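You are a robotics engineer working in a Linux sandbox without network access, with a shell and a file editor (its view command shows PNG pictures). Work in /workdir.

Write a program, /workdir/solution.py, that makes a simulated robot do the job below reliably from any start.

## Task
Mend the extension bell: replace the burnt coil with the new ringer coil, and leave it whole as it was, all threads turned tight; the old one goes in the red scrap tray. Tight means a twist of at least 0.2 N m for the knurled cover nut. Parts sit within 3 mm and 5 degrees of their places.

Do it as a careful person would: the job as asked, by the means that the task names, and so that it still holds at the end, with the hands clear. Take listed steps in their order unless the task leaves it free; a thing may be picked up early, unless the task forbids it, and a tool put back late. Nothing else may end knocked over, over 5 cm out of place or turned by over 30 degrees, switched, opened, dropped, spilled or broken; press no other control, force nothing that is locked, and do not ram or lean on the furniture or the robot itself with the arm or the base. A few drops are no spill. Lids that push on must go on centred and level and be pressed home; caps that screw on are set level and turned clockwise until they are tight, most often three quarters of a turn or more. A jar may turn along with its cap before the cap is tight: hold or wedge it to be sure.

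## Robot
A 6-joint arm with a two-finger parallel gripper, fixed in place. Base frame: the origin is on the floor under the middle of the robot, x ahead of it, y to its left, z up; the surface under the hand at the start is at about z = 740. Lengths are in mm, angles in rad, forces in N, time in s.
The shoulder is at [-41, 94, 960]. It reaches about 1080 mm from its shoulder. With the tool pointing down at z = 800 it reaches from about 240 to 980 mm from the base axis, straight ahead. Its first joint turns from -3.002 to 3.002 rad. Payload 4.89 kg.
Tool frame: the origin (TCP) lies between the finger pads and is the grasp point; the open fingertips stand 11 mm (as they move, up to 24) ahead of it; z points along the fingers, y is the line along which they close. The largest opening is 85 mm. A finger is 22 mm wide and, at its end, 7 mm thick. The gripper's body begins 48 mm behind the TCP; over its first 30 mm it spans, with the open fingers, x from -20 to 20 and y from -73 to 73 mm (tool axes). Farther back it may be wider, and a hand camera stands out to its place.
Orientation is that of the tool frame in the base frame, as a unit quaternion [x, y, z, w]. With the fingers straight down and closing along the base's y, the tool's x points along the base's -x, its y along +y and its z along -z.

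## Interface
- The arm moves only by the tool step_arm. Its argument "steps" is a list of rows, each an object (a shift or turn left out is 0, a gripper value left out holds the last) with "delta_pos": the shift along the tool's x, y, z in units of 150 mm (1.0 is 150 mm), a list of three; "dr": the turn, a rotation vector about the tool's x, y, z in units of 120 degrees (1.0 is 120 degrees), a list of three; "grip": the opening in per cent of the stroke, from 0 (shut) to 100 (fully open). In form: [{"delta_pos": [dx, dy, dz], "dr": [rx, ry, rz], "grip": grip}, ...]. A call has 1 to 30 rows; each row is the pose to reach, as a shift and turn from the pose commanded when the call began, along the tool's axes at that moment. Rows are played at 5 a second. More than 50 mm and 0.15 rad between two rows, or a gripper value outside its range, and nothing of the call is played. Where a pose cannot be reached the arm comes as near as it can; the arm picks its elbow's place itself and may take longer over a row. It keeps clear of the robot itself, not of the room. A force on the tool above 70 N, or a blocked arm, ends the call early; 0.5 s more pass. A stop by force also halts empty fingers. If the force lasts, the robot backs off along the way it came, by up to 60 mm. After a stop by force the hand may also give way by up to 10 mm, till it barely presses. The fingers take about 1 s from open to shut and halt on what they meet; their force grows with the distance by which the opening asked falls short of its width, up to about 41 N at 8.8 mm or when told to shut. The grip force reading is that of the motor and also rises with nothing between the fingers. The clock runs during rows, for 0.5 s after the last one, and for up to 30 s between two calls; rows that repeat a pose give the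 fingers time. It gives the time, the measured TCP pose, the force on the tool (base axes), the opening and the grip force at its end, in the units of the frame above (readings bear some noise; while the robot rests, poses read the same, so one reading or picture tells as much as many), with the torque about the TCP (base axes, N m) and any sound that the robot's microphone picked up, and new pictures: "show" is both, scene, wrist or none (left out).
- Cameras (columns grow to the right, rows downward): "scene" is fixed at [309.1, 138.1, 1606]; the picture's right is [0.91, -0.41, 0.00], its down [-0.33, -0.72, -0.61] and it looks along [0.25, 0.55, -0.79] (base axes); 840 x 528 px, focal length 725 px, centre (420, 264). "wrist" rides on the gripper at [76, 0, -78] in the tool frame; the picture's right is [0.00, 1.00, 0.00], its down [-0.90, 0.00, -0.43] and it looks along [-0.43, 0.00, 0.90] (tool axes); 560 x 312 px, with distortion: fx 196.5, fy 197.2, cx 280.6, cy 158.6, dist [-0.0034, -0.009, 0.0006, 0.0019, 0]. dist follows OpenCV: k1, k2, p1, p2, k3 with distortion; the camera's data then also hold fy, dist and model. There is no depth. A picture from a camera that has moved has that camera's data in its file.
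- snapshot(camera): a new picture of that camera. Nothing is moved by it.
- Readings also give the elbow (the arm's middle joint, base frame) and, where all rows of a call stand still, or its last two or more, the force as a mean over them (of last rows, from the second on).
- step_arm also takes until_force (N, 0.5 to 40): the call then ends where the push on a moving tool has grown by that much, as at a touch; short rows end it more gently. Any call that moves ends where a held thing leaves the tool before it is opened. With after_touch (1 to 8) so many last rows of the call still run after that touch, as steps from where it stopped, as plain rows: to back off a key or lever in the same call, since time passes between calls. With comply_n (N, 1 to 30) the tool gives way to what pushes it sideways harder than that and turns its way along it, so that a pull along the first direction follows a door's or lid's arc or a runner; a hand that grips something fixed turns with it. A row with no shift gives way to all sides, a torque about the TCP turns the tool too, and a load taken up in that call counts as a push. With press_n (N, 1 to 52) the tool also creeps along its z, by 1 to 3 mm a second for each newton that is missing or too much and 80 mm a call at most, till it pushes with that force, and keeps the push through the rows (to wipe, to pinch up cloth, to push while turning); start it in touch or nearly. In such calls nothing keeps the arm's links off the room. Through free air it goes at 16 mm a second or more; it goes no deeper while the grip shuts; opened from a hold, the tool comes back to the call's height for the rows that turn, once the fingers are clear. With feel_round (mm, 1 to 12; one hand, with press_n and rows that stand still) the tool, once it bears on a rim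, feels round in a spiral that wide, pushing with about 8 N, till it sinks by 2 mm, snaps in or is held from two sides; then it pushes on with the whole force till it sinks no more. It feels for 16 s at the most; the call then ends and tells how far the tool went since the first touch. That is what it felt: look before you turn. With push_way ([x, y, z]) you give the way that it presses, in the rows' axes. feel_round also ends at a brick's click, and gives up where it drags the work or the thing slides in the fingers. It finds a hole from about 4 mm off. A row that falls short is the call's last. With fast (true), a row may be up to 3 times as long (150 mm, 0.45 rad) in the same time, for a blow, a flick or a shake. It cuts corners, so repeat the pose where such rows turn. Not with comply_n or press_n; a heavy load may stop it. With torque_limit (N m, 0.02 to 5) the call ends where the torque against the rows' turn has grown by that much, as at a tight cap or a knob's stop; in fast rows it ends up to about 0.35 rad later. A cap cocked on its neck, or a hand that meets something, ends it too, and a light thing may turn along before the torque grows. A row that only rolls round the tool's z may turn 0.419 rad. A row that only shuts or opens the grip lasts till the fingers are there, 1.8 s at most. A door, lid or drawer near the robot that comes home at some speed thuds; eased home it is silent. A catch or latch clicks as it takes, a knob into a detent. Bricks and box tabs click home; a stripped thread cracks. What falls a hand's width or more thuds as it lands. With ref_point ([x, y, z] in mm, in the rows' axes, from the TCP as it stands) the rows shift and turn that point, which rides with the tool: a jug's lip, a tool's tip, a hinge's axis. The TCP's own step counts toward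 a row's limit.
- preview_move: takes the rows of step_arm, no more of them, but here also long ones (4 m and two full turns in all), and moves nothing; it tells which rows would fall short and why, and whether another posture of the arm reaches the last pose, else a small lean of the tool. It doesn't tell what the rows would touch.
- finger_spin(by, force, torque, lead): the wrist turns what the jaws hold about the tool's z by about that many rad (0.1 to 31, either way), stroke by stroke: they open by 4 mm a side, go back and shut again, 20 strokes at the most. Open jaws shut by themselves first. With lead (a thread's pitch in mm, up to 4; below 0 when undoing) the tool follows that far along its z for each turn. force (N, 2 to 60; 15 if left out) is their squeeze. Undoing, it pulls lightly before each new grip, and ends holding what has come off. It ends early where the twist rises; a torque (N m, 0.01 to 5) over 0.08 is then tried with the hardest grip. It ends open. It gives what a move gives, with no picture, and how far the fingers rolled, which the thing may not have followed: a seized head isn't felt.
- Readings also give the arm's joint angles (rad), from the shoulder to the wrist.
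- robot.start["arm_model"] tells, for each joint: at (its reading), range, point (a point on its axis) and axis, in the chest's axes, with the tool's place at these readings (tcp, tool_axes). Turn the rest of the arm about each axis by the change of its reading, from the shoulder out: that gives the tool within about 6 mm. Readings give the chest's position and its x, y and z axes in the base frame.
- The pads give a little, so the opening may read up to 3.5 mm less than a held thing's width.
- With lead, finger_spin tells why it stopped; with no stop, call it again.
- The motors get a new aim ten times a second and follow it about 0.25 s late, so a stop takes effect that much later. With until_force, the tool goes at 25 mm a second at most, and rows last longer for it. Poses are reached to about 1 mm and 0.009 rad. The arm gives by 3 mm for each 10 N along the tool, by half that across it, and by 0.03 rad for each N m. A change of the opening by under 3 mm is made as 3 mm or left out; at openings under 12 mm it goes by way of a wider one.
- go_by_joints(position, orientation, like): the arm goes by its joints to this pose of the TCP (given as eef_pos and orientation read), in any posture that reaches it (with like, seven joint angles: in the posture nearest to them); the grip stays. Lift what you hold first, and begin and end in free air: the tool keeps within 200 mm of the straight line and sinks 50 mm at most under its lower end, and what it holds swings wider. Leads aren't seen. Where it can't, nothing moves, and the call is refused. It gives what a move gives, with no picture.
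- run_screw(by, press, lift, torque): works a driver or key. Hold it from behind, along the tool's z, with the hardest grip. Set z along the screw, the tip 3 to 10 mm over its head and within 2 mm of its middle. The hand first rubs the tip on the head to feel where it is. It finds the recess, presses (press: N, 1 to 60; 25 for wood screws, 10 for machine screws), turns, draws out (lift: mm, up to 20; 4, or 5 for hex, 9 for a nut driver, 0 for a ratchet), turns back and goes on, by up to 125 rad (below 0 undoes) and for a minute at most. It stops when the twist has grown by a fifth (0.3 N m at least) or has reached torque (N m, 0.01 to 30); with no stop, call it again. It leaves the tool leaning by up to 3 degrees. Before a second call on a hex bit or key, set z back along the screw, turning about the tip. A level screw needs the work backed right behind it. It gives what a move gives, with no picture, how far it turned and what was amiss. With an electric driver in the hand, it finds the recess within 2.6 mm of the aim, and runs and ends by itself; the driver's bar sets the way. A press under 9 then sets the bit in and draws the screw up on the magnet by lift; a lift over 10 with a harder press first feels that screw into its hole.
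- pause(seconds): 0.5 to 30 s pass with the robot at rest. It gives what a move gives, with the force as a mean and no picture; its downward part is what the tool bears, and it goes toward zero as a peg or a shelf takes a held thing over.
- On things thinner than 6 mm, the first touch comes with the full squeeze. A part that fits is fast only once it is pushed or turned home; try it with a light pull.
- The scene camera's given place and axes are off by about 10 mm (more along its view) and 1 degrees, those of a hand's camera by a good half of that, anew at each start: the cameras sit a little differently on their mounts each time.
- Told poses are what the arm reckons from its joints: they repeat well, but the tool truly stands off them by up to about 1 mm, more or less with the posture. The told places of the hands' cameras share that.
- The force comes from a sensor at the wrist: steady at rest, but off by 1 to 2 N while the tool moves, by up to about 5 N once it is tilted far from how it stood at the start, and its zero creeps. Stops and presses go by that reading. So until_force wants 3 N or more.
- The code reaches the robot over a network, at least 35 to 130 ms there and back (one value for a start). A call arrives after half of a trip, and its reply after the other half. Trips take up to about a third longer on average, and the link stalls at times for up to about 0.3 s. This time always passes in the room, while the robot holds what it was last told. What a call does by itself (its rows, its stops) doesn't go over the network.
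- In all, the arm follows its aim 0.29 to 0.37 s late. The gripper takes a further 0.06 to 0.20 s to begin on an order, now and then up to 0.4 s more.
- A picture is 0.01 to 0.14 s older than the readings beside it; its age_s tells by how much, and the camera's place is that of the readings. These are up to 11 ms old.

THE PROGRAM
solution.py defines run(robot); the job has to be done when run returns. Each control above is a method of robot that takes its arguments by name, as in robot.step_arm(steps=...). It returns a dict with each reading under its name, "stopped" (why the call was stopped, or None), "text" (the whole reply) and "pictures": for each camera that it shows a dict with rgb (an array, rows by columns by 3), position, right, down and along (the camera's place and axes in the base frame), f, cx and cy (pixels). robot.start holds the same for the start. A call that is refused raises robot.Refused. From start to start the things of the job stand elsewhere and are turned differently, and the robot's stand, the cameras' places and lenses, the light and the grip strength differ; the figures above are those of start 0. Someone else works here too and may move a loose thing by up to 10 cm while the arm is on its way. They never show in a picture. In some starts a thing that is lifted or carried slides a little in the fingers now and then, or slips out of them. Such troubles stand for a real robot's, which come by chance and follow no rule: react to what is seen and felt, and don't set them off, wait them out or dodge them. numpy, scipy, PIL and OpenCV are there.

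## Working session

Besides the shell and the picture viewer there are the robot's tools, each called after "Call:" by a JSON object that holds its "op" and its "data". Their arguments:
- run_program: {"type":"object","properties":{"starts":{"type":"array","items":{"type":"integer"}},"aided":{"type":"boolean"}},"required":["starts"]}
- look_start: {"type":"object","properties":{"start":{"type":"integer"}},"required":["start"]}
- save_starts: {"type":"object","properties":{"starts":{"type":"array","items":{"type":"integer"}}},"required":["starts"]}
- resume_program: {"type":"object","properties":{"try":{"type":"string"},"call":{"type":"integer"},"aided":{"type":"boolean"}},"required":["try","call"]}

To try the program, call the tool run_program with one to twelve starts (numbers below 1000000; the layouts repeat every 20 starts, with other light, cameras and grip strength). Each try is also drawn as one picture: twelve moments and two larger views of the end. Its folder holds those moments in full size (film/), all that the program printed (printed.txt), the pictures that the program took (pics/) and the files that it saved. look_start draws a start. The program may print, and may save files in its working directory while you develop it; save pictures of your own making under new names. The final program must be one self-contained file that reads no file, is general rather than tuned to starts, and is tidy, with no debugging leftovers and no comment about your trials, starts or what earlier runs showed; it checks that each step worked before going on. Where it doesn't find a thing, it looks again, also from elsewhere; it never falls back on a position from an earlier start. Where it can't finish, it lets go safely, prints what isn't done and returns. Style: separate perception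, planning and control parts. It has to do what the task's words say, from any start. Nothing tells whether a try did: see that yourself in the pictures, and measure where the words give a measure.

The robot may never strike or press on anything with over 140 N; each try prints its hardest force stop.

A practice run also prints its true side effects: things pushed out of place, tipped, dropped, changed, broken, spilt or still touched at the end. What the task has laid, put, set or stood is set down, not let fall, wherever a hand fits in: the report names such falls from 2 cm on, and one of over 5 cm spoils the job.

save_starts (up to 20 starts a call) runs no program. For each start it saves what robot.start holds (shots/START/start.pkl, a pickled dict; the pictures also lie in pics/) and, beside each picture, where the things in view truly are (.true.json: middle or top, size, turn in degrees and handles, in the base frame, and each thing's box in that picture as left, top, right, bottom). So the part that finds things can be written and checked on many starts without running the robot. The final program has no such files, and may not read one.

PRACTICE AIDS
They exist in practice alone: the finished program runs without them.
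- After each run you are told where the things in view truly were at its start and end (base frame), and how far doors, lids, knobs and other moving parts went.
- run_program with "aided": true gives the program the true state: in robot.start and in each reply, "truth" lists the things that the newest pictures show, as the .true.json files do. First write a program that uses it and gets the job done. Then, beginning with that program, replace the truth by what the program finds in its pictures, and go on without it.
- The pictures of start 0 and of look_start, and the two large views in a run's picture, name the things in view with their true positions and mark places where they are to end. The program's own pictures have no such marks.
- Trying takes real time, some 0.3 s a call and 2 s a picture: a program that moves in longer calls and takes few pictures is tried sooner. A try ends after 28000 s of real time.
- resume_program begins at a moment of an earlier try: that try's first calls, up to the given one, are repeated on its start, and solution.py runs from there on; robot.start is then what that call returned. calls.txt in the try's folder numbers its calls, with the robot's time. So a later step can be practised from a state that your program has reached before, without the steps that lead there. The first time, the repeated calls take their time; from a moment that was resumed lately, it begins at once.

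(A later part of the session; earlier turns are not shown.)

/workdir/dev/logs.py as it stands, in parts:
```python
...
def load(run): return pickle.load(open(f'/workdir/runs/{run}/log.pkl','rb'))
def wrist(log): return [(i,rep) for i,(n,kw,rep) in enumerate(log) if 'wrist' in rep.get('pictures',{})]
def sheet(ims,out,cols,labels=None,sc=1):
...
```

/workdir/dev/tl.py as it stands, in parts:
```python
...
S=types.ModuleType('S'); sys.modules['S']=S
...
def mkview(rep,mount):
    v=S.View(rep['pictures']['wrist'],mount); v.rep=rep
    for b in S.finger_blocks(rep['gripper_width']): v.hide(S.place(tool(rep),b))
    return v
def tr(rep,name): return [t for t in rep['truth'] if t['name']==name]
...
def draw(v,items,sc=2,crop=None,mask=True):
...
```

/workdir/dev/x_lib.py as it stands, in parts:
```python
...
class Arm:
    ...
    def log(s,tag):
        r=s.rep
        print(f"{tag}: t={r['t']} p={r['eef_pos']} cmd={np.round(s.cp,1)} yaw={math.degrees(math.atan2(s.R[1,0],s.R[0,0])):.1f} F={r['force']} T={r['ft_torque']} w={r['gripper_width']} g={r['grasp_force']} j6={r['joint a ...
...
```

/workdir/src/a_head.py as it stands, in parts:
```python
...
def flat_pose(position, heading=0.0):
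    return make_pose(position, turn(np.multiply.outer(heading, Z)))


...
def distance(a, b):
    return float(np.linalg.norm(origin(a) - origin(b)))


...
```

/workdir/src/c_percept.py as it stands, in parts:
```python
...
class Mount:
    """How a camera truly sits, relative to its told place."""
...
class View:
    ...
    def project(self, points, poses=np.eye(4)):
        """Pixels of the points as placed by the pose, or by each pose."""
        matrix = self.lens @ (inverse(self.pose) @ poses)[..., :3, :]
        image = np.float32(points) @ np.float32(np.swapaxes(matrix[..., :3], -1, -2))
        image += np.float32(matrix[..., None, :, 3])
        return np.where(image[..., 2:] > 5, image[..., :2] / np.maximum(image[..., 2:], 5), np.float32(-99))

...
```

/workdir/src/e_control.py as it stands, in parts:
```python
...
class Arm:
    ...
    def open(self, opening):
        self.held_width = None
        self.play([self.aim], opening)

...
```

```bash
cd /workdir; cat src/e_control.py
```

```text
# ----------------------------------------------------------------------------------------------
# Control
# ----------------------------------------------------------------------------------------------

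class Slipped(Trouble):
    """The held thing has left the fingers."""


class Arm:
    """Moves the tool to poses in the base frame, and watches the grip on what it holds."""

    def __init__(self, robot, kinematics):
        self.robot, self.moving = robot, kinematics.moving
        self.held_width = None
        self._read(robot.start)
        self.aim = self.pose

    def _read(self, reply):
        self.pose = make_pose(reply["eef_pos"], Rotation.from_quat(reply["orientation"]).as_matrix())
        self.joints = np.array(reply["joint angles"])[self.moving]
        self.opening = reply["gripper_width"]
        self.force, self.torque = np.array(reply["force"]), np.array(reply["ft_torque"])

    @property
    def roll(self):
        return self.joints[Kinematics.ROLL]

    def play(self, poses, opening=None, **options):
        """Runs through the poses, one a row. Returns whether a stop that was asked for ended the move."""
        for first in range(0, len(poses), 30):
            batch = poses[first:first + 30]
            rows = []
            for pose in batch:
                change = difference(np.eye(4), inverse(self.aim) @ pose)
                rows.append({"delta_pos": (change[:3] / 150).tolist(), "dr": (change[3:] / math.radians(120)).tolist()})
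                if opening is not None:
                    rows[-1]["grip"] = min(100.0, opening / 0.85)
            reply = self.robot.step_arm(steps=rows, **options)
            self._read(reply)
            error = difference(batch[-1], self.pose)
            arrived = not reply["stopped"] and np.linalg.norm(error[:3]) < 5 and np.linalg.norm(error[3:]) < 0.06
            self.aim = nudged(batch[-1], 0.3 * error) if arrived and "press_n" not in options else self.pose
            if self.held_width and (self.opening < self.held_width - 4 or "left the tool" in (reply["stopped"] or "")):
                self.held_width = None
                raise Slipped("it slipped out of the fingers")
            if reply["stopped"] and options:
                return True
            if not arrived and "press_n" not in options:
                raise Trouble("the arm did not get there")
        return False

    def _line(self, goal, step):
        change = difference(self.aim, goal)
        count = math.ceil(max(np.linalg.norm(change[:3]) / step, np.linalg.norm(change[3:]) / 0.13, 1))
        return list(nudged(self.aim, np.arange(1, count + 1)[:, None] / count * change))

    def move(self, goal, opening=None):
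        self.play(self._line(goal, 25) + [goal], opening)

    def feel(self, goal, force=4.0):
        """Moves slowly toward the goal. Returns whether it met something on the way."""
        return self.play(self._line(goal, 3), until_force=force)

    def feel_for_hole(self):
        self.play([self.aim] * 3, press_n=8, feel_round=3, push_way=(-self.aim[2, :3]).tolist())

    def spin(self, to, advance=0.0, step=0.4, **options):
        """Rolls the tool until the last joint stands at an angle, and advances it along its axis."""
        angle, start = to - self.roll, self.aim
        count = max(1, math.ceil(abs(angle) / step))
        share = np.arange(1, count + 1)[:, None] / count
        poses = start @ make_pose(share * advance * Z, turn(share * angle * Z))
        per_call = int(3.0 / step)
        return any(self.play(list(poses[i:i + per_call]), **options) for i in range(0, count, per_call))

    def grip(self, width):
        """Shuts the fingers hard. Returns whether they hold something of that width."""
        self.play([self.aim], 0)
        self.held_width = self.opening if -3.5 < self.opening - width < 2.5 else None
        return self.held_width is not None

    def open(self, opening):
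        self.held_width = None
        self.play([self.aim], opening)

    def picture(self, camera):
        return self.robot.snapshot(camera=camera)["pictures"][camera]


class Hand:
    """The arm with what it carries, moving clear of the things on the table."""

    def __init__(self, arm, site, planner):
        self.arm, self.site, self.planner = arm, site, planner
        self.part = self.in_hand = self.up = self.release_opening = None

    def points(self, opening=None):
        points = hand_points(self.arm.opening, opening or self.arm.opening)
        if self.part:
            points = np.vstack([points, place(self.in_hand, surface_points(self.part.shape))])
        return points

    def above(self, tool, margin=8.0):
        """The pose raised until the hand and its load are clear to move sideways."""
        clearance = self.planner.clearance(self.planner.terrain(self.part, 12), tool, self.points())
        return shifted(tool, max(0, margin - clearance) * Z)

    def travel(self, goal, opening=None):
        arm = self.arm
        poses = self.planner.route(arm.aim, arm.joints, goal, self.points(opening), self.part, 7.5 if self.part else 15)
        if distance(poses[0], arm.aim) > 2:
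            arm.move(poses[0])
        arm.play(list(poses[1:]) + [poses[-1]], opening)
        if distance(poses[-1], goal) > 0.5:
            arm.move(goal)

    def let_go(self):
        """Notes where the part was when it left the fingers."""
        part, self.part = self.part, None
        part.pose = self.arm.pose @ self.in_hand
        return part


class Scout:
    """Takes the camera to where it can see a thing, and keeps the site up to date."""

    def __init__(self, hand):
        self.hand, self.arm, self.site, self.planner = hand, hand.arm, hand.site, hand.planner
        self.mount = Mount()

    def _hide_fingers(self, view, tool, opening):
        for block in finger_blocks(opening):
            view.hide(place(tool, block))
        return view

    def look(self):
        return self._hide_fingers(View(self.arm.picture("wrist"), self.mount), self.arm.pose, self.arm.opening)

    def look_from(self, target, stations):
        """Views of the target from stations: roll, height and offset in the tool's x and y."""
        views = []
        for roll, height, offset in stations:
            viewpoint = self.planner.viewpoint(target, roll, height, offset, self.hand.part)
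            if viewpoint is not None:
                self.hand.travel(viewpoint, None if self.hand.part else 85)
                views.append(self.look())
                self._hide_load(views[-1])
        return views

    def look_round(self, target, height, offset=0):
        rolls = sorted((-2.0, 0.0, 2.0), key=lambda roll: roll * self.arm.roll)
        return self.look_from(target, [(roll, height, (offset, 0)) for roll in rolls])

    def _hide_load(self, view):
        if self.hand.part:
            view.hide(place(self.arm.pose @ self.hand.in_hand, self.hand.part.shape.corners), 4)

    def _places_about(self, centre):
        """The centre, then places ever farther round it that are over the table."""
        places = np.vstack([circle(170, 6, centre), circle(330, 10, centre)])
        on_table = self.site.read(self.site.widened(self.site.bare, 40), places) > 0
        return [centre] + list(places[on_table])

    def _bell_hints(self):
        """Places where the bell may stand: as seen from afar, then all along the table."""
        if self.site.bell is not None:
            yield origin(self.site.bell)
        views = [View(self.arm.picture("scene"), Mount()), self.look()]
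        sightings = [seek_bell([view], (500, 0), 1000) for view in views]
        for poses, marks in sorted(sightings, key=lambda sighting: -sighting[1][0]):
            if marks[0] > 0.4:
                yield origin(poses[0])
        for bearing in (0, 0.45, 0.9, 1.35, -0.45, -0.9, -1.35):
            yield np.array([650 * math.cos(bearing), 650 * math.sin(bearing), TABLE])

    def _sight_bell(self, height):
        for hint in self._bell_hints():
            views = self.look_from(hint, [(0.0, height, (0, 0))])
            if views:
                poses, marks = seek_bell(views, hint, 300)
                if marks[0] > 0.6:
                    return poses[0], views
        raise GiveUp("the bell was not found")

    def survey(self):
        """Finds the bell, calibrates the camera on it and maps the table. Returns the wide views."""
        for _ in range(3):
            self.mount.error = np.eye(4)
            bell, wide = self._sight_bell(240)
            self.site.bell, centre = bell, origin(bell)
            wide += self.look_from(centre, [(-1.05, 240, (0, 0))])
            close = self.look_from(centre, [(roll, 135, (-25, side)) for roll in (-2.1, 0, 2.1) for side in (-45, 45)])
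            wide += self.look_from(centre, [(1.05, 240, (0, 0))])
            self.site.bell = calibrate(seek_bell(wide + close, centre, 40)[0][0], wide + close)
            if all(outline_support(self.site.bell, [view]) >= 12 for view in wide + close):
                self.site.survey(wide + close)
                return wide
        raise GiveUp("the bell could not be measured")

    def track_bell(self, views):
        """Corrects the bell's pose from views of it. Returns whether it is still about where it was."""
        bell = refine(PLATE, self.site.bell, views, np.array([2, 2, 1e-3, 1e-5, 1e-5, 0.015]), reaches=(7, 4, 2, 2))
        if outline_support(bell, views) < 20:
            return False
        self.site.bell = bell
        return True

    def find_bell_again(self):
        bell, views = self._sight_bell(200)
        self.site.bell = bell
        self.site.claim(place(bell, PLATE.corners))
        if not self.track_bell(views + self.look_round(origin(bell), 150)):
            raise Trouble("the bell could not be measured")

    def _find_standing(self, shape, views, centre, reach, part=None):
        """The pose of a thing that stands upright on the table near the centre, or None."""
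        points = square_about(centre, reach, 4 if shape.is_round else 10, TABLE + shape.size[2] / 2)
        points = points[np.argsort(-showing(views, shape.material, points + shape.size[2] / 2 * Z))[:1500]]
        points = points[self.site.is_vacant(points, part) & (self.site.read(self.site.heights(part), points) <= 60)]
        headings = np.arange(0, math.pi, math.pi if shape.is_round else math.pi / 12)
        seeds = flat_pose(points[:, None], headings).reshape(-1, 4, 4)
        poses, _ = climb(lambda trials, gap: score(shape, trials, views, gap), seeds,
                         np.array([4, 4, 0, 0, 0, 0.1]), keep=30)
        pose, mark = locate(shape, poses[0], views, RESTING)
        return pose if mark > RECOGNISED else None

    def find_tray(self, views=()):
        centre = origin(self.site.bell if self.site.tray is None else self.site.tray)
        self.site.tray = self._find_standing(TRAY, views, centre, 500) if views else None
        for spot in self._places_about(centre):
            if self.site.tray is None:
                views = self.look_round(spot, 220)
                self.site.tray = self._find_standing(TRAY, views, spot, 300) if views else None
        if self.site.tray is None:
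            raise GiveUp("the scrap tray was not found")
        self.site.claim(place(self.site.tray, TRAY.corners))

    def find_new_coil(self, views):
        """The new coil as a part; it is still lost if the views do not show it."""
        coil = Part("new coil", COIL, STUD + 32 * Z, bite=20)
        pose = self._find_standing(COIL, views, origin(self.site.bell), 500, coil)
        coil.lost, coil.pose = pose is None, self.site.bell if pose is None else pose
        self.site.claim(place(coil.pose, COIL.corners))
        self.site.parts.append(coil)
        return coil

    def tell_coils_apart(self):
        """Finds out which of the two fitted coils is the burnt one, and returns it as a part."""
        views = self.look_round(origin(self.site.bell @ make_pose(STUD)), 115)
        if not self.track_bell(views):
            self.find_bell_again()
            raise Trouble("the bell has been moved")
        seats = np.array([STUD + side * CORE_SPACING * X + 32 * Z for side in (-1, 1)])
        burnt, sound = (score(shape, self.site.bell @ make_pose(seats), views) for shape in (BURNT_COIL, COIL))
        side = int(np.argmax(burnt - sound))
        if burnt[side] < max(sound[side], 0.4) or sound[1 - side] < burnt[1 - side]:
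            raise Trouble("no burnt coil is to be seen")
        coil = Part("burnt coil", BURNT_COIL, seats[side], bite=20)
        self.site.parts += [coil, Part("sound coil", COIL, seats[1 - side], bite=20)]
        return coil

    def _seek(self, part, views, centre, reach):
        guesses = [shifted(self.site.seat_of(part), rise * Z) for rise in range(0, 32, 4)] + [self.site.pose_of(part)]
        return seek(part.shape, views, self.site.supports(centre, reach, part), guesses,
                    lambda points: self.site.is_vacant(points, part))

    def hunt(self, part):
        """Searches for a lost part, however it lies, and makes sure of it from close by."""
        last = self.site.pose_of(part)
        for spot in self._places_about(origin(last)):
            views = self.look_round(spot, 155)
            if distance(make_pose(spot), self.site.bell) < 130 and not self.track_bell(views):
                self.find_bell_again()
            if not views:
                continue
            pose, mark = self._seek(part, views, spot, 170)
            if mark < RECOGNISED - 0.1:
                continue
            part.pose, part.lost = pose, False
            self.site.claim(place(pose, part.shape.corners))
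            close = self.look_round(origin(pose), pose[2, 3] - TABLE + 80, 30)
            pose, mark = self._seek(part, close or views, origin(pose), 25)
            if mark > RECOGNISED:
                pose = right_way_up(part.shape, settled(part.shape, pose, close or views), close + views)
                part.pose = pose if pose[:3, 0] @ last[:3, 0] > 0 else pose @ flat_pose(np.zeros(3), math.pi)
                return
            part.pose, part.lost = last, True
        raise GiveUp(f"the {part.name} was not found")

    def confirm(self, part, least=RECOGNISED):
        """The part's pose as seen from here; it counts as lost if it is not where it should be."""
        view = self.look()
        if part.pose is None and not self.track_bell([view]):
            self.find_bell_again()
            raise Trouble("the bell has been moved")
        pose, mark = locate(part.shape, self.site.pose_of(part), [view], SEATED if part.pose is None else RESTING)
        if mark < least:
            part.lost = True
            raise Trouble(f"the {part.name} is not where it was")
        if part.pose is not None:
            part.pose = pose
        return pose

    def check_load(self):
        """Measures how the part sits in the fingers. Returns the view with the part left out."""
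        view, tool, shape = self.look(), self.arm.pose, self.hand.part.shape
        (pose, mark), (slid, slid_mark) = (locate(shape, tool @ self.hand.in_hand, [view], leeway, tool[:3, :3])
                                           for leeway in (HELD, SLID))
        if slid_mark > mark + 0.05:
            pose, mark = slid, slid_mark
        if mark > RECOGNISED - 0.05:
            self.hand.in_hand = inverse(tool) @ pose
        self._hide_load(view)
        return view


class Fitter:
    """Takes, sets down, fits and screws the parts, and checks each of these."""
    PITCH = 1.0          # of the stud's thread
    FREE_RISE = 6.0      # how far above its seat the nut leaves the thread
    ROLL_LIMIT = 2.85
    TIGHT, WELL_TIGHT = 0.24, 0.33

    def __init__(self, hand, scout):
        self.hand, self.scout = hand, scout
        self.arm, self.site, self.planner = hand.arm, hand.site, hand.planner

    def take(self, part, upright=True):
        """Gets the part into the fingers from straight above, moving or righting it first if need be."""
        for _ in range(5):
            if part.lost:
                self.scout.hunt(part)
            grasp = self.planner.square_grasp(part, upright=upright)
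            if grasp is not None:
                return self._pick(part, grasp)
            grasp, goal, up = self.planner.regrasp(part)
            self._pick(part, grasp)
            self.hand.up = up
            self._set_down(goal)
        raise Trouble(f"the {part.name} could not be righted")

    def _pick(self, part, grasp):
        arm, hand = self.arm, self.hand
        hand.travel(backed(self.site.pose_of(part) @ inverse(grasp.in_hand), 45), grasp.opening)
        pose = self.scout.confirm(part)
        tool = pose @ inverse(grasp.in_hand)
        arm.move(backed(tool, 34))
        try:
            if arm.feel(tool, 5):
                if distance(arm.pose, tool) > 2.5:
                    raise Trouble(f"the fingers met something on their way to the {part.name}")
                arm.move(backed(arm.pose, 1.5))
            if distance(self.scout.confirm(part, RECOGNISED - 0.15), pose) > 4:
                raise Trouble(f"the {part.name} has been moved")
            if not arm.grip(grasp.width):
                raise Trouble(f"the fingers missed the {part.name}")
        except Trouble:
            part.lost = True
            arm.open(grasp.opening)
            arm.move(backed(arm.aim, 45))
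            raise
        hand.part, hand.up, hand.release_opening = part, grasp.up, grasp.opening
        hand.in_hand = inverse(arm.pose) @ pose
        hand.in_hand[1, 3] = 0
        if part is self.site.nut and np.linalg.norm(origin(pose) - origin(self.site.seat_of(part))) < 9:
            self._unscrew(pose[2, 3] - self.site.seat_of(part)[2, 3])
        self._lift()

    def _lift(self):
        start = self.arm.aim
        if self.arm.feel(self.hand.above(shifted(start, 6 * Z)), 12):
            self.arm.feel(start)
            self._release().lost = True
            raise Trouble("the part is caught")

    def _release(self):
        part = self.hand.let_go()
        self.arm.open(self.hand.release_opening)
        self.arm.move(backed(self.arm.aim, 45))
        return part

    def _set_down(self, goal, support=0.0):
        """Lowers the held part until it bears, and lets go of it."""
        arm, hand = self.arm, self.hand
        hand.travel(hand.above(shifted(goal, 14 * Z)))
        if not arm.feel(shifted(goal, -8 * Z)) or arm.pose[2, 3] > goal[2, 3] + 10:
            arm.move(hand.above(shifted(arm.aim, 15 * Z)))
            raise Trouble(f"the {hand.part.name} does not bear where it should")
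        part = self._release()
        part.pose = levelled(part.shape, part.pose)
        part.pose = shifted(part.pose, (TABLE + support - lowest(part.shape, part.pose)) * Z)

    def _set_down_on(self, points, support=0.0):
        hand = self.hand
        goal = next(self.planner.set_downs(hand.part, hand.in_hand, hand.up, hand.release_opening,
                                           [point + support * Z for point in points], heading_of(self.arm.aim)), None)
        if goal is None:
            raise Trouble(f"there is no place for the {hand.part.name}")
        self._set_down(goal, support)

    def park(self):
        """Sets what is held on the bare table close by."""
        part = self.hand.part
        self._set_down_on(self.planner.free_spots(part, origin(self.arm.pose), max(part.shape.size) / 2 + 32))

    def take_off(self, part):
        if part.lost:
            self.scout.hunt(part)
        self.take(part)
        self.park()

    def in_tray(self, part):
        middle = place(inverse(self.site.tray), [origin(self.site.pose_of(part))])[0]
        return bool(np.all(np.abs(middle) < (48, 38, 12)))

    def scrap(self, part):
        site, hand = self.site, self.hand
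        if part.lost:
            self.scout.hunt(part)
            if self.in_tray(part) and self.planner.square_grasp(part, upright=False) is None:
                return
        self.take(part, upright=False)
        for _ in range(3):
            middle = origin(site.tray) * (1, 1, 0) + TABLE * Z
            hand.travel(hand.above(set_down_pose(part.shape, hand.in_hand, hand.up, self._easy_heading(middle), middle)))
            tray, mark = locate(TRAY, site.tray, [self.scout.check_load()], RESTING)
            if mark > RECOGNISED:
                site.tray = tray
                break
            self.scout.find_tray()
        self._set_down_on([origin(site.tray) * (1, 1, 0) + TABLE * Z], TRAY_FLOOR)
        self.scout.confirm(part)
        if not self.in_tray(part):
            raise Trouble(f"the {part.name} is not in the tray")

    def _easy_heading(self, point):
        """The tool's heading, or the nearest one that leaves the last joint well within its range."""
        middle = self.planner.kinematics.bearing(point) + math.pi
        return middle + np.clip(wrapped(heading_of(self.arm.aim) - middle), -1.5, 1.5)

    def _insert(self, part, rise=0.0):
        """Lowers the held part onto its pins until it stands that far above its seat."""
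        arm, hand, site = self.arm, self.hand, self.site
        half_turn = self.planner.fitting_turn(part, hand.in_hand)

        def seated():
            return self.planner.fitting_pose(part, hand.in_hand, heading_of(site.bell) + half_turn)

        def is_home():
            return (arm.pose @ hand.in_hand)[2, 3] - site.seat_of(part)[2, 3] < rise + 2.5

        for _ in range(3):
            hand.travel(hand.above(seated()))
            if not self.scout.track_bell([self.scout.check_load()]):
                self.scout.find_bell_again()
                continue
            if abs(hand.in_hand[0, 3]) > 10 or hand.in_hand[2, 2] ** 2 < math.cos(0.25) ** 2:
                raise Trouble(f"the {part.name} sits badly in the fingers")
            goal = shifted(seated(), (rise - 5) * Z)
            arm.move(hand.above(seated(), 5))
            arm.feel(goal)
            for _ in range(2):
                if not is_home():
                    arm.feel_for_hole()
                    arm.feel(shifted(arm.aim, (goal[2, 3] - arm.aim[2, 3]) * Z))
            if is_home():
                return
            self._lift()
        raise Trouble(f"the {part.name} does not go on")

    def _check_seated(self, part, views):
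        """The part counts as fitted if the views show it on its seat, and else as lost."""
        self.scout.track_bell(views)
        seat = self.site.seat_of(part)
        pose, mark = locate(part.shape, seat, views, (2, 2, 0.3 if len(views) < 2 else 2, 0.004, 0.004, 0.035))
        change = difference(seat, pose)
        part.pose = None
        if mark < RECOGNISED or np.linalg.norm(change[:3]) > 2.5 or abs(change[5]) > math.radians(4):
            part.lost = True
            raise Trouble(f"the {part.name} does not sit right")

    def fit(self, part):
        self.take(part)
        self._insert(part)
        self._release()
        self._check_seated(part, [self.scout.look()])

    def _regrip(self, roll, position=None):
        """Lets go of the nut, rolls the hand to an angle of its last joint and takes hold again."""
        arm = self.arm
        arm.open(self.hand.release_opening)
        if position is not None:
            arm.move(make_pose(position, swing(arm.aim[:3, 2], -Z) @ arm.aim[:3, :3]))
        arm.spin(roll)
        idle = arm.torque[2], arm.force[2]
        if not arm.grip(NUT.size[0]):
            raise Slipped("the fingers missed the nut")
        return idle

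    def _unscrew(self, rise):
        """Turns the held nut, which stands that far above its seat, until a light pull meets no hold."""
        arm, idle_force = self.arm, self.arm.force[2]
        for _ in range(16):
            lead = min((arm.roll + self.ROLL_LIMIT) / (2 * math.pi) * self.PITCH, max(0, self.FREE_RISE + 0.5 - rise))
            arm.spin(-self.ROLL_LIMIT, -lead)
            rise += lead
            position = origin(arm.aim)
            if rise > self.FREE_RISE - 1:
                arm.move(shifted(arm.aim, 2.5 * Z))
                if arm.force[2] > idle_force - 3.5:
                    return
                arm.move(shifted(arm.aim, position - origin(arm.aim)))
            _, idle_force = self._regrip(self.ROLL_LIMIT)
        self._release().lost = True
        raise Trouble("the nut does not come off")

    def _tighten(self):
        """Turns the nut on in small steps. Returns the greatest twist that it bore."""
        idle_torque, _ = self._regrip(min(self.arm.roll, 1.5))
        twist = 0.0
        for _ in range(9):
            self.arm.spin(self.arm.roll + 0.1, step=0.05)
            twist = max(twist, self.arm.torque[2] - idle_torque)
            if twist > self.WELL_TIGHT:
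                break
        return twist

    def screw_on(self, nut):
        arm = self.arm
        self.take(nut)
        self._insert(nut, self.FREE_RISE)
        lead = self.ROLL_LIMIT / math.pi * self.PITCH
        seated = origin(self.site.seat_of(nut)) + (NUT.size[2] / 2 - nut.bite + fingertip(NUT.size[0])) * Z
        twist = 0.0
        for stroke in range(14):
            self._regrip(-self.ROLL_LIMIT, seated + max(self.FREE_RISE - stroke * lead, lead) * Z)
            arm.move(shifted(arm.aim, -1.0 * Z))
            if arm.spin(self.ROLL_LIMIT, lead, step=0.2, torque_limit=0.12):
                twist = self._tighten()
                if twist > self.TIGHT:
                    break
        self._release()
        self._check_seated(nut, self.scout.look_round(seated, 135))
        if twist <= self.TIGHT:
            nut.lost = True
            raise Trouble("the nut does not get tight")
        print(f"The nut is tight at {twist:.2f} N m.")

    def recover(self):
        """After a trouble: the hand is empty and clear of the things."""
        if self.hand.part and self.arm.held_width is None:
            self.hand.let_go().lost = True
        if self.hand.part:
            self.park()
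        else:
            self.arm.move(backed(self.arm.aim, 30))

    def withdraw(self):
        """Leaves the hand empty, high above the table."""
        for _ in range(3):
            try:
                if self.hand.part:
                    self.recover()
                break
            except Trouble as trouble:
                print(f"Setting down: {trouble}.")
        if self.hand.part:
            self.arm.feel(shifted(self.arm.aim, (TABLE - self.arm.aim[2, 3]) * Z))
            self._release()
        viewpoint = self.planner.viewpoint(origin(self.arm.aim), 0.0, 230)
        if viewpoint is not None:
            self.hand.travel(viewpoint, 85)


# ----------------------------------------------------------------------------------------------
# The job
# ----------------------------------------------------------------------------------------------

def persevere(fitter, step, *arguments):
    """Carries out a step, with a fresh start after each trouble."""
    for attempt in range(8):
        try:
            if attempt:
                fitter.recover()
            return step(*arguments)
        except Trouble as trouble:
            print(f"Trouble: {trouble}.")
    raise GiveUp("a step failed time after time")


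def mend(site, scout, fitter):
    """Does the job, and yields after each of STAGES."""
    views = persevere(fitter, scout.survey)
    persevere(fitter, scout.find_tray, views)
    new_coil = scout.find_new_coil(views)
    if new_coil.lost:
        persevere(fitter, scout.hunt, new_coil)
    yield
    for part in (site.nut, site.cover, site.yoke):
        persevere(fitter, fitter.take_off, part)
        yield
    burnt_coil = persevere(fitter, scout.tell_coils_apart)
    persevere(fitter, fitter.scrap, burnt_coil)
    yield
    new_coil.seat = burnt_coil.seat
    for part in (new_coil, site.yoke, site.cover):
        persevere(fitter, fitter.fit, part)
        yield
    persevere(fitter, fitter.screw_on, site.nut)
    yield


STAGES = ("find the things", "take off the nut", "take off the cover", "take off the yoke", "scrap the burnt coil",
          "fit the new coil", "fit the yoke", "fit the cover", "screw the nut tight")


def run(robot):
    site, kinematics = Site(), Kinematics(robot.start)
    hand = Hand(Arm(robot, kinematics), site, Planner(site, kinematics))
    scout = Scout(hand)
    fitter = Fitter(hand, scout)
    done = 0
    try:
        for _ in mend(site, scout, fitter):
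            done += 1
        print("The bell is mended.")
    except (GiveUp, robot.Refused) as reason:
        print(f"Stopped: {reason}. Not done: {', '.join(STAGES[done:])}.")
    try:
        fitter.withdraw()
    except (Trouble, robot.Refused) as trouble:
        print(f"The hand could not be withdrawn: {trouble}.")
```

```bash
cd /workdir; cat dev/rec.py dev/logs.py dev/tl.py dev/t5.py dev/v1.py; ls runs; cat shots/0/*.true.json | head -c 3000
```

```text
# ---- practice-only recorder ----
import pickle as _pk, zlib as _zl
class _Rec:
    def __init__(s,robot):
        s._r=robot; s.start=robot.start; s.Refused=robot.Refused; s.log=[('start',{},robot.start)]
    def __getattr__(s,name):
        f=getattr(s._r,name)
        def g(**kw):
            rep=f(**kw); s.log.append((name,kw,rep)); return rep
        return g
_run=run
def run(robot):
    r=_Rec(robot)
    try: _run(r)
    finally:
        open('log.pkl','wb').write(_pk.dumps(r.log))
import pickle, numpy as np
from PIL import Image, ImageDraw
def load(run): return pickle.load(open(f'/workdir/runs/{run}/log.pkl','rb'))
def wrist(log): return [(i,rep) for i,(n,kw,rep) in enumerate(log) if 'wrist' in rep.get('pictures',{})]
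def sheet(ims,out,cols,labels=None,sc=1):
    ims=[Image.fromarray(np.ascontiguousarray(i)) for i in ims]
    ims=[i.resize((int(i.width*sc),int(i.height*sc)),Image.BICUBIC) for i in ims]
    w=max(i.width for i in ims);h=max(i.height for i in ims)
    W=Image.new('RGB',(w*cols,h*((len(ims)+cols-1)//cols))); d=ImageDraw.Draw(W)
    for k,i in enumerate(ims):
        W.paste(i,((k%cols)*w,(k//cols)*h))
        if labels: d.text(((k%cols)*w+3,(k//cols)*h+3),str(labels[k]),fill=(0,255,0))
    W.save(out)
"""offline test helpers"""
import sys,glob,os,pickle,math,time,types
import numpy as np, cv2
from logs import *
np.set_printoptions(suppress=True,linewidth=220,precision=2)
S=types.ModuleType('S'); sys.modules['S']=S
exec(compile(''.join(open(f).read() for f in sorted(glob.glob('/workdir/src/[a-z]_*.py'))),'S','exec'),S.__dict__)
from scipy.spatial.transform import Rotation as Rot
def tool(rep): return S.make_pose(rep['eef_pos'],Rot.from_quat(rep['orientation']).as_matrix())
def mkview(rep,mount):
    v=S.View(rep['pictures']['wrist'],mount); v.rep=rep
    for b in S.finger_blocks(rep['gripper_width']): v.hide(S.place(tool(rep),b))
    return v
def tr(rep,name): return [t for t in rep['truth'] if t['name']==name]
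def tB(rep):
    t=tr(rep,'bell base')[0]; return S.flat_pose([t['centre'][0],t['centre'][1],740],math.radians(t['yaw']))
def draw(v,items,sc=2,crop=None,mask=True):
    im=cv2.resize(v.rgb,None,fx=sc,fy=sc,interpolation=cv2.INTER_CUBIC).clip(0,255)*1.15
    if mask: im[cv2.resize(v.clear,None,fx=sc,fy=sc)<0.5]+=(0,0,50)
    im=im.clip(0,255).astype(np.uint8); c=None
    for shape,pose,col in items:
        P,eye=S.facing(shape,pose[None],v); px,n,ok,out=(a[0] for a in S.edge_pixels(shape,P,eye,v))
        for p,nn in zip(px[ok],n[ok]):
            q=(p+0.5)*sc-0.5; t=np.array([nn[1],-nn[0]])*2
            cv2.line(im,tuple(int(x*16) for x in q-t),tuple(int(x*16) for x in q+t),col,1,cv2.LINE_AA,4)
        c=v.project(pose[None,:3,3])[0]*sc
    if crop:
        im=cv2.getRectSubPix(im,(crop,crop),(float(round(c[0])),float(round(c[1]))))
    return im
from tl import *
ims=[];lab=[]
for r in sys.argv[1:]:
    L=load(r); W=wrist(L); m=S.Mount(); vs=[mkview(rep,m) for i,rep in W[1:7]]
    t0=time.time(); B=S.seek_bell(vs[:1],tB(W[1][1])[:3,3]+[20,-20,0],300); b=S.seek_bell(vs,B[0][0][:3,3],40)[0][0]
    site=S.Site(); site.bell=S.calibrate(b,vs); t1=time.time(); site.survey(vs); t2=time.time()
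    K=S.Kinematics(L[0][2]); P=S.Planner(site,K)
    class H: pass
    h=H(); h.arm=None; h.site=site; h.planner=P; sc=S.Scout(h)
    site.tray=sc._find_standing(S.TRAY,vs[:3],site.bell[:3,3],500); c=sc.find_new_coil(vs[:3]); t3=time.time()
    if site.tray is not None: site.claim(S.place(site.tray,S.TRAY.corners))
    T={t['name']:t for i,rep in W[:7] for t in rep['truth']}
    print(r,f'{B[1][0]:.2f}',S.difference(tB(W[1][1]),site.bell)[[0,1,5]],[S.outline_support(site.bell,[v]) for v in vs],'tray',None if site.tray is None else (site.tray[:3,3]-T['scrap tray']['centre'],S.score(S.TRAY,site.tray[None],vs[:3])),'coil',c.lost,c.pose[:3,3]-T['ringer coil']['centre'],S.score(S.COIL,c.pose[None],vs[:3]),np.diff([t0,t1,t2,t3]))
    rep=W[5][1]; q=K.solve(tool(rep)); assert np.abs(q-np.array(rep['joint angles'])[K.moving]).max()<0.03,(q,rep['joint angles'])
    for part in(site.nut,site.cover,site.yoke):
        sp=next(P.free_spots(part,S.origin(site.seat_of(part)),max(part.shape.size)/2+32)); part.pose=S.flat_pose(sp+part.shape.size[2]/2*S.Z,S.heading_of(site.bell))
    Hh=site.heights(); im=np.zeros(Hh.shape+(3,),np.uint8); im[site.bare]=(120,100,60); im[Hh>0]=cv2.applyColorMap((Hh*1.5).clip(0,255).astype(np.uint8),cv2.COLORMAP_JET)[Hh>0][:,::-1]
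    ims.append(im[::-1][100:600,100:600]); lab.append(r)
sheet(ims,'/workdir/pics/v.png',4,lab)
import sys
from logs import *
log=load(sys.argv[1]); W=wrist(log)
a,b=int(sys.argv[2]),int(sys.argv[3]); cols=int(sys.argv[4]); sc=float(sys.argv[5])
ims=[r['pictures']['wrist']['rgb'] for i,r in W[a:b]]
lab=[f"{k+a} c{i} z={r['eef_pos'][2]:.0f} w={r['gripper_width']:.0f}" for k,(i,r) in enumerate(W[a:b])]
sheet(ims,'/workdir/pics/v.png',cols,lab,sc)
print(len(W))
002_start2
003_start2
004_start2
005_start2
005_start9
006_start9
007_start1
007_start2
007_start6
007_start9
008_start0
008_start11
008_start12
008_start15
008_start17
008_start18
008_start19
008_start3
008_start4
008_start5
008_start7
008_start8cat: 'shots/0/*.true.json': No such file or directory
```

View /workdir/start0/pics/000_scene.png

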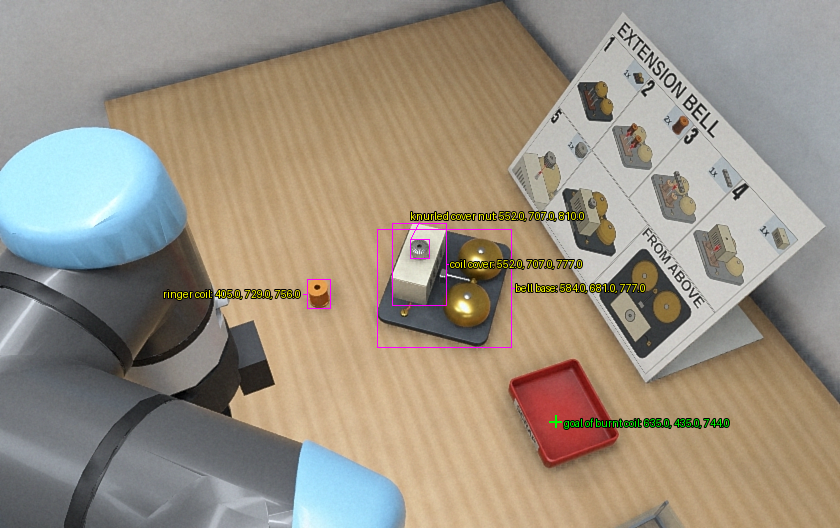

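```bash
cd /workdir/dev; cat > t6.py <<'E'
from tl import *
C=pickle.load(open('cache/calib1.pkl','rb'))
ims=[];lab=[]
for r in list(C)[:8]:
    L=load(r); W=wrist(L); m=S.Mount(); m.error=C[r][0]
    best=[]
    for k,(i,rep) in enumerate(W):
        t=tr(rep,'scrap tray')
        if t:
            v=mkview(rep,m); P=S.flat_pose(t[0]['centre'],math.radians(t[0]['yaw']))
            c=v.project(P[None,:3,3])[0]
            if 40<c[0]<520 and 30<c[1]<270: best.append((S.distance(v.pose,P),k,v,P))
    best.sort(key=lambda b:b[0])
    for d,k,v,P in (best[0],best[-1]):
        ims.append(draw(v,[(S.TRAY,P,(0,255,0))],2 if d<260 else 3,360)); lab.append(f'{r} {k} {d:.0f}')
    print(t)
sheet(ims,'/workdir/pics/v.png',4,lab)
E
python3 t6.py
```

```text
[{'name': 'scrap tray', 'centre': [685.0, 335.0, 752.0], 'size': [120.0, 100.0, 25.0], 'yaw': -93.0, 'tilt': 0, 'foot_top_z': [740.0, 765.0]}]
[{'name': 'scrap tray', 'centre': [635.0, 335.0, 752.0], 'size': [120.0, 100.0, 25.0], 'yaw': -93.0, 'tilt': 0, 'foot_top_z': [740.0, 765.0]}]
[{'name': 'scrap tray', 'centre': [635.0, 285.0, 752.0], 'size': [120.0, 100.0, 25.0], 'yaw': -93.0, 'tilt': 0, 'foot_top_z': [740.0, 765.0]}]
[{'name': 'scrap tray', 'centre': [635.0, 335.0, 752.0], 'size': [120.0, 100.0, 25.0], 'yaw': -93.0, 'tilt': 0, 'foot_top_z': [740.0, 765.0]}]
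[{'name': 'scrap tray', 'centre': [635.0, 435.0, 752.0], 'size': [120.0, 100.0, 25.0], 'yaw': -93.0, 'tilt': 0, 'foot_top_z': [740.0, 765.0]}]
[{'name': 'scrap tray', 'centre': [332.0, -707.0, 752.0], 'size': [120.0, 100.0, 25.0], 'yaw': -138.0, 'tilt': 0, 'foot_top_z': [740.0, 765.0]}]
[{'name': 'scrap tray', 'centre': [635.0, 235.0, 752.0], 'size': [120.0, 100.0, 25.0], 'yaw': -93.0, 'tilt': 0, 'foot_top_z': [740.0, 765.0]}]
[{'name': 'scrap tray', 'centre': [735.0, 135.0, 752.0], 'size': [120.0, 100.0, 25.0], 'yaw': -93.0, 'tilt': 0, 'foot_top_z': [740.0, 765.0]}]
```

View /workdir/pics/v.png

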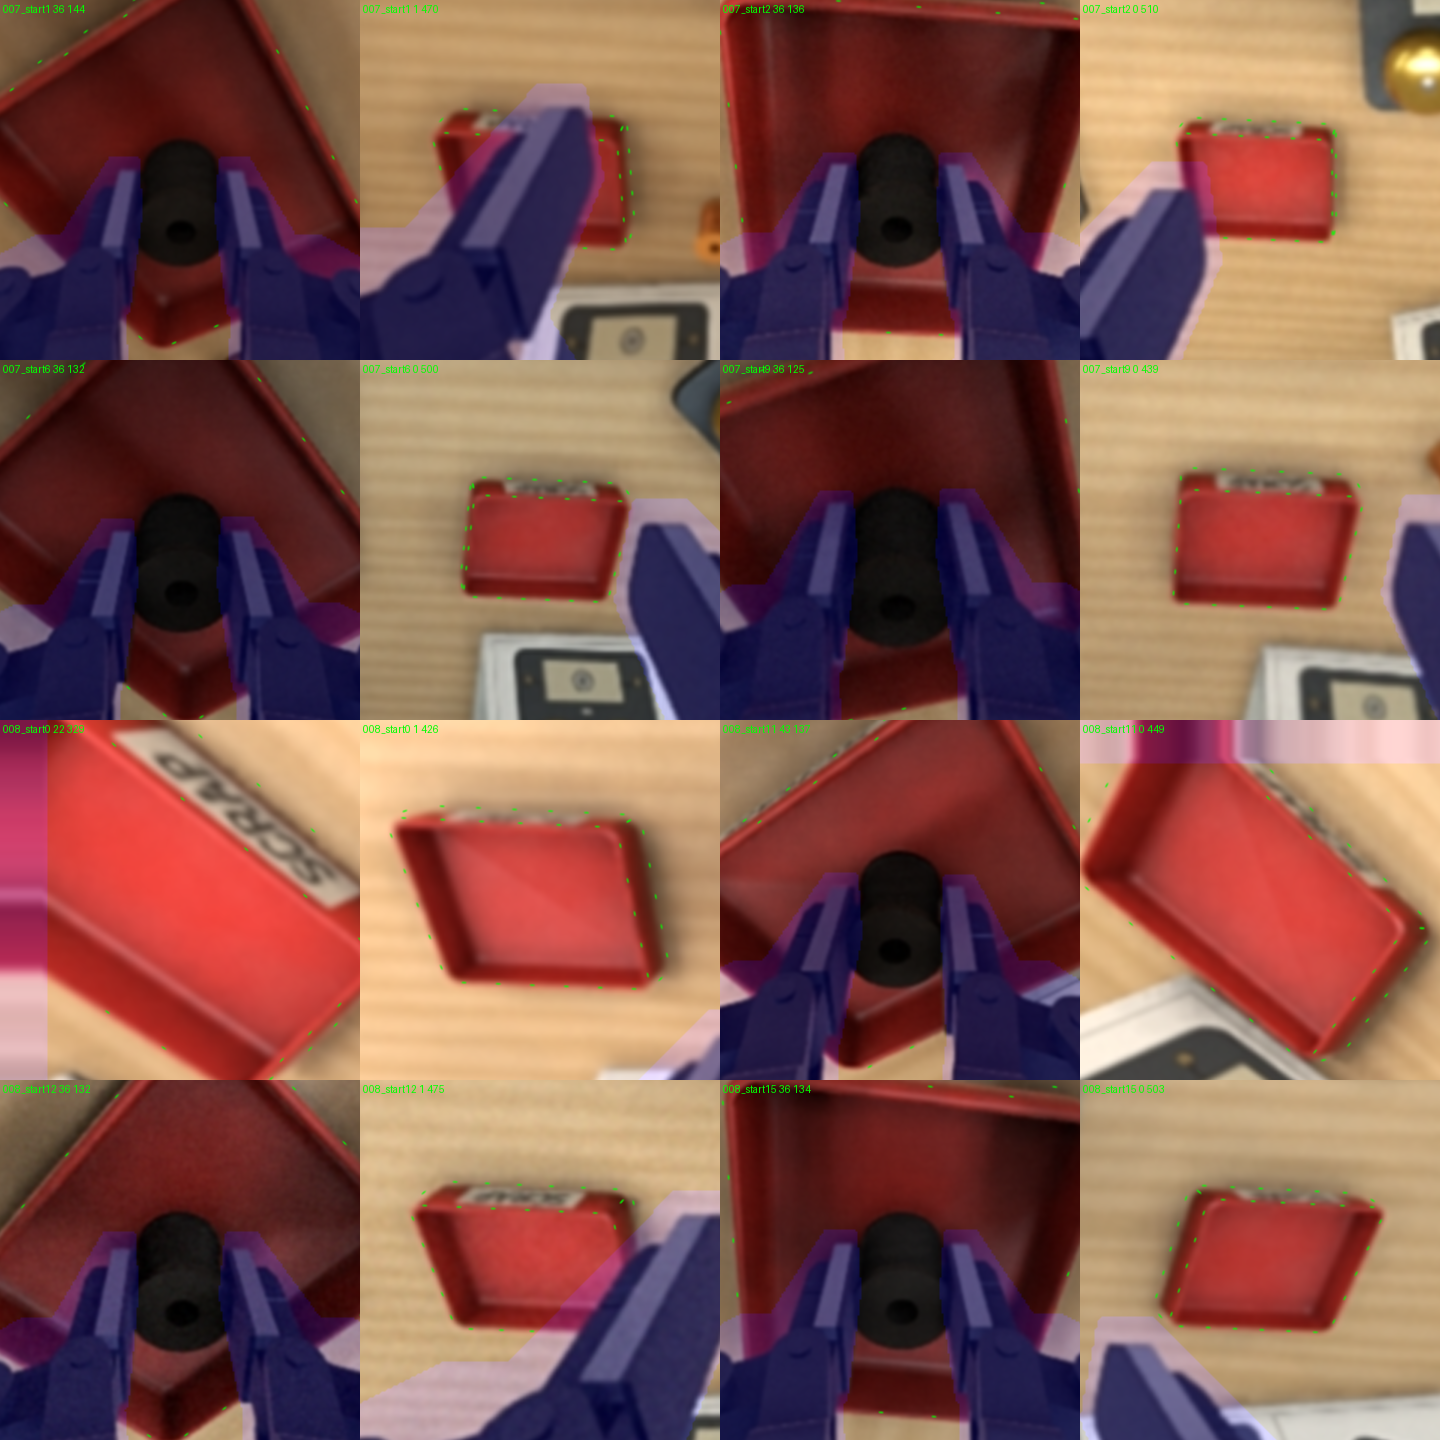

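```bash
cd /workdir; ls shots/0 shots/0/pics; python3 - <<'E'
import json,glob,numpy as np
for s in range(20):
    T={}
    for f in glob.glob(f'shots/{s}/pics/*.true.json'):
        for t in json.load(open(f))['things']: T[t['name']]=t
    b=np.array(T['bell base']['centre'][:2])
    print(s,b,T['bell base']['yaw'],[(n,int(np.linalg.norm(np.array(t['centre'][:2])-b)),t['size'] if n not in('scrap tray','ringer coil') else '') for n,t in T.items() if n not in('bell base','coil cover','knurled cover nut')])
E
```

```text
shots/0:
pics
start.pkl

shots/0/pics:
000_scene.json
000_scene.png
000_scene.true.json
000_wrist.json
000_wrist.png
000_wrist.true.jsonTraceback (most recent call last):
  File "<stdin>", line 7, in <module>
KeyError: 'centre'
```

```bash
cd /workdir; cat shots/0/pics/000_scene.true.json | head -c 1800; python3 - <<'E'
import pickle,sys
sys.path.insert(0,'dev')
from logs import *
import glob,os
names={}
for r in sorted(os.listdir('runs')):
    if not os.path.exists(f'runs/{r}/log.pkl'): continue
    L=load(r); T={}
    for n,kw,rep in L:
        for t in rep.get('truth',[]): T.setdefault(t['name'],t)
    b=np.array(T['bell base']['centre'][:2])
    print(r,b,[(n,int(np.linalg.norm(np.array(t['centre'][:2])-b))) for n,t in T.items()])
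E
```

```text
{"time_s": 0.0, "things": [{"name": "bell base", "centre": [584.0, 681.0, 777.0], "size": [180.0, 160.0, 74.0], "yaw": -130.0, "tilt": 0, "foot_top_z": [740.0, 814.0], "box": [377, 229, 511, 347]}, {"name": "ringer coil", "centre": [405.0, 729.0, 756.0], "size": [28.0, 28.0, 32.0], "yaw": 148.0, "tilt": 0, "foot_top_z": [740.0, 772.0], "box": [307, 279, 330, 308]}, {"name": "coil cover", "centre": [552.0, 707.0, 777.0], "size": [102.0, 50.0, 49.0], "yaw": -130.0, "tilt": 0, "foot_top_z": [753.0, 802.0], "box": [392, 223, 446, 305]}, {"name": "knurled cover nut", "centre": [552.0, 707.0, 810.0], "size": [26.0, 26.0, 16.0], "yaw": -130.0, "tilt": 0, "foot_top_z": [802.0, 818.0], "box": [410, 239, 429, 258]}, {"name": "red scrap tray", "top": [635.0, 435.0, 744.0], "size": [108.0, 88.0], "yaw": -93.0}]}Traceback (most recent call last):
  File "<stdin>", line 12, in <module>
KeyError: 'centre'
```

```bash
cd /workdir; python3 - <<'E'
import pickle,sys
sys.path.insert(0,'dev')
from logs import *
import glob,os
names={}
for r in sorted(os.listdir('runs')):
    if not os.path.exists(f'runs/{r}/log.pkl'): continue
    L=load(r); T={}
    for n,kw,rep in L:
        for t in rep.get('truth',[]):
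            if 'centre' in t: T.setdefault(t['name'],t)
    b=np.array(T['bell base']['centre'][:2])
    print(r,b,[(n,int(np.linalg.norm(np.array(t['centre'][:2])-b))) for n,t in T.items()])
ims=[]
for s in range(20): ims.append(np.array(Image.open(f'shots/{s}/pics/000_scene.png').convert('RGB')))
sheet(ims,'pics/v.png',4,list(range(20)),0.55)
E
```

```text
005_start2 [488. 512.] [('bell base', 0), ('ringer coil', 156), ('coil cover', 41), ('knurled cover nut', 41), ('scrap tray', 230), ('bell leaflet', 376)]
005_start9 [586. 609.] [('bell base', 0), ('ringer coil', 149), ('coil cover', 41), ('knurled cover nut', 41), ('scrap tray', 278), ('case cover', 539), ('bell leaflet', 286)]
006_start9 [586. 609.] [('bell base', 0), ('ringer coil', 149), ('coil cover', 41), ('knurled cover nut', 41), ('scrap tray', 278), ('case cover', 539), ('bell leaflet', 286), ('yoke bar', 41), ('burnt coil', 48)]
007_start1 [467. 508.] [('bell base', 0), ('ringer coil', 264), ('coil cover', 40), ('knurled cover nut', 40), ('scrap tray', 278), ('bell leaflet', 424), ('burnt coil', 49), ('yoke bar', 40), ('case cover', 469)]
007_start2 [488. 512.] [('bell base', 0), ('ringer coil', 156), ('coil cover', 41), ('knurled cover nut', 41), ('scrap tray', 230), ('bell leaflet', 376), ('case cover', 452), ('burnt coil', 48), ('yoke bar', 41)]
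007_start6 [513. 484.] [('bell base', 0), ('ringer coil', 201), ('coil cover', 41), ('knurled cover nut', 41), ('case cover', 469), ('scrap tray', 233), ('bell leaflet', 335), ('burnt coil', 48), ('yoke bar', 41)]
007_start9 [586. 609.] [('bell base', 0), ('ringer coil', 149), ('coil cover', 41), ('knurled cover nut', 41), ('scrap tray', 278), ('case cover', 539), ('bell leaflet', 286), ('yoke bar', 41), ('burnt coil', 48)]
008_start0 [584. 681.] [('bell base', 0), ('ringer coil', 185), ('coil cover', 41), ('knurled cover nut', 41), ('bell leaflet', 282), ('scrap tray', 251)]
008_start11 [ 401. -428.] [('bell base', 0), ('ringer coil', 338), ('coil cover', 40), ('knurled cover nut', 41), ('bell leaflet', 320), ('scrap tray', 287), ('yoke bar', 41), ('burnt coil', 61), ('case cover', 520)]
008_start12 [446. 492.] [('bell base', 0), ('ringer coil', 229), ('coil cover', 40), ('knurled cover nut', 40), ('scrap tray', 319), ('bell leaflet', 419), ('case cover', 540), ('burnt coil', 48), ('yoke bar', 40)]
008_start15 [508. 223.] [('bell base', 0), ('ringer coil', 272), ('coil cover', 41), ('knurled cover nut', 41), ('case cover', 394), ('distribution case', 631), ('scrap tray', 243), ('burnt coil', 50), ('yoke bar', 41), ('bell leaflet', 458)]
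008_start17 [420. 705.] [('bell base', 0), ('ringer coil', 158), ('coil cover', 41), ('knurled cover nut', 41), ('case cover', 559), ('scrap tray', 345), ('bell leaflet', 448), ('burnt coil', 48), ('yoke bar', 41)]
008_start18 [630. -29.] [('bell base', 0), ('ringer coil', 231), ('coil cover', 41), ('knurled cover nut', 41), ('case cover', 551), ('scrap tray', 291), ('bell leaflet', 258), ('yoke bar', 41), ('burnt coil', 49)]
008_start19 [ 509. -278.] [('bell base', 0), ('ringer coil', 283), ('coil cover', 41), ('knurled cover nut', 41), ('scrap tray', 308), ('case cover', 461), ('bell leaflet', 496), ('yoke bar', 41), ('burnt coil', 49)]
008_start3 [730. 572.] [('bell base', 0), ('ringer coil', 151), ('coil cover', 40), ('knurled cover nut', 40), ('case cover', 553), ('scrap tray', 287), ('bell leaflet', 235), ('burnt coil', 48), ('yoke bar', 40)]
008_start4 [714. 485.] [('bell base', 0), ('ringer coil', 229), ('coil cover', 40), ('knurled cover nut', 40), ('case cover', 465), ('scrap tray', 201), ('bell leaflet', 233), ('yoke bar', 44), ('burnt coil', 51)]
008_start5 [657. 481.] [('bell base', 0), ('ringer coil', 181), ('coil cover', 40), ('knurled cover nut', 40), ('bell leaflet', 249), ('scrap tray', 247), ('case cover', 511), ('burnt coil', 49), ('yoke bar', 40)]
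008_start7 [456. 727.] [('bell base', 0), ('ringer coil', 146), ('coil cover', 41), ('knurled cover nut', 41), ('scrap tray', 342), ('case cover', 571), ('bell leaflet', 311), ('burnt coil', 49), ('yoke bar', 41)]
008_start8 [ 423. -702.] [('bell base', 0), ('ringer coil', 203), ('coil cover', 41), ('knurled cover nut', 41), ('bell leaflet', 211), ('scrap tray', 238), ('burnt coil', 48), ('yoke bar', 41), ('case cover', 507)]
```

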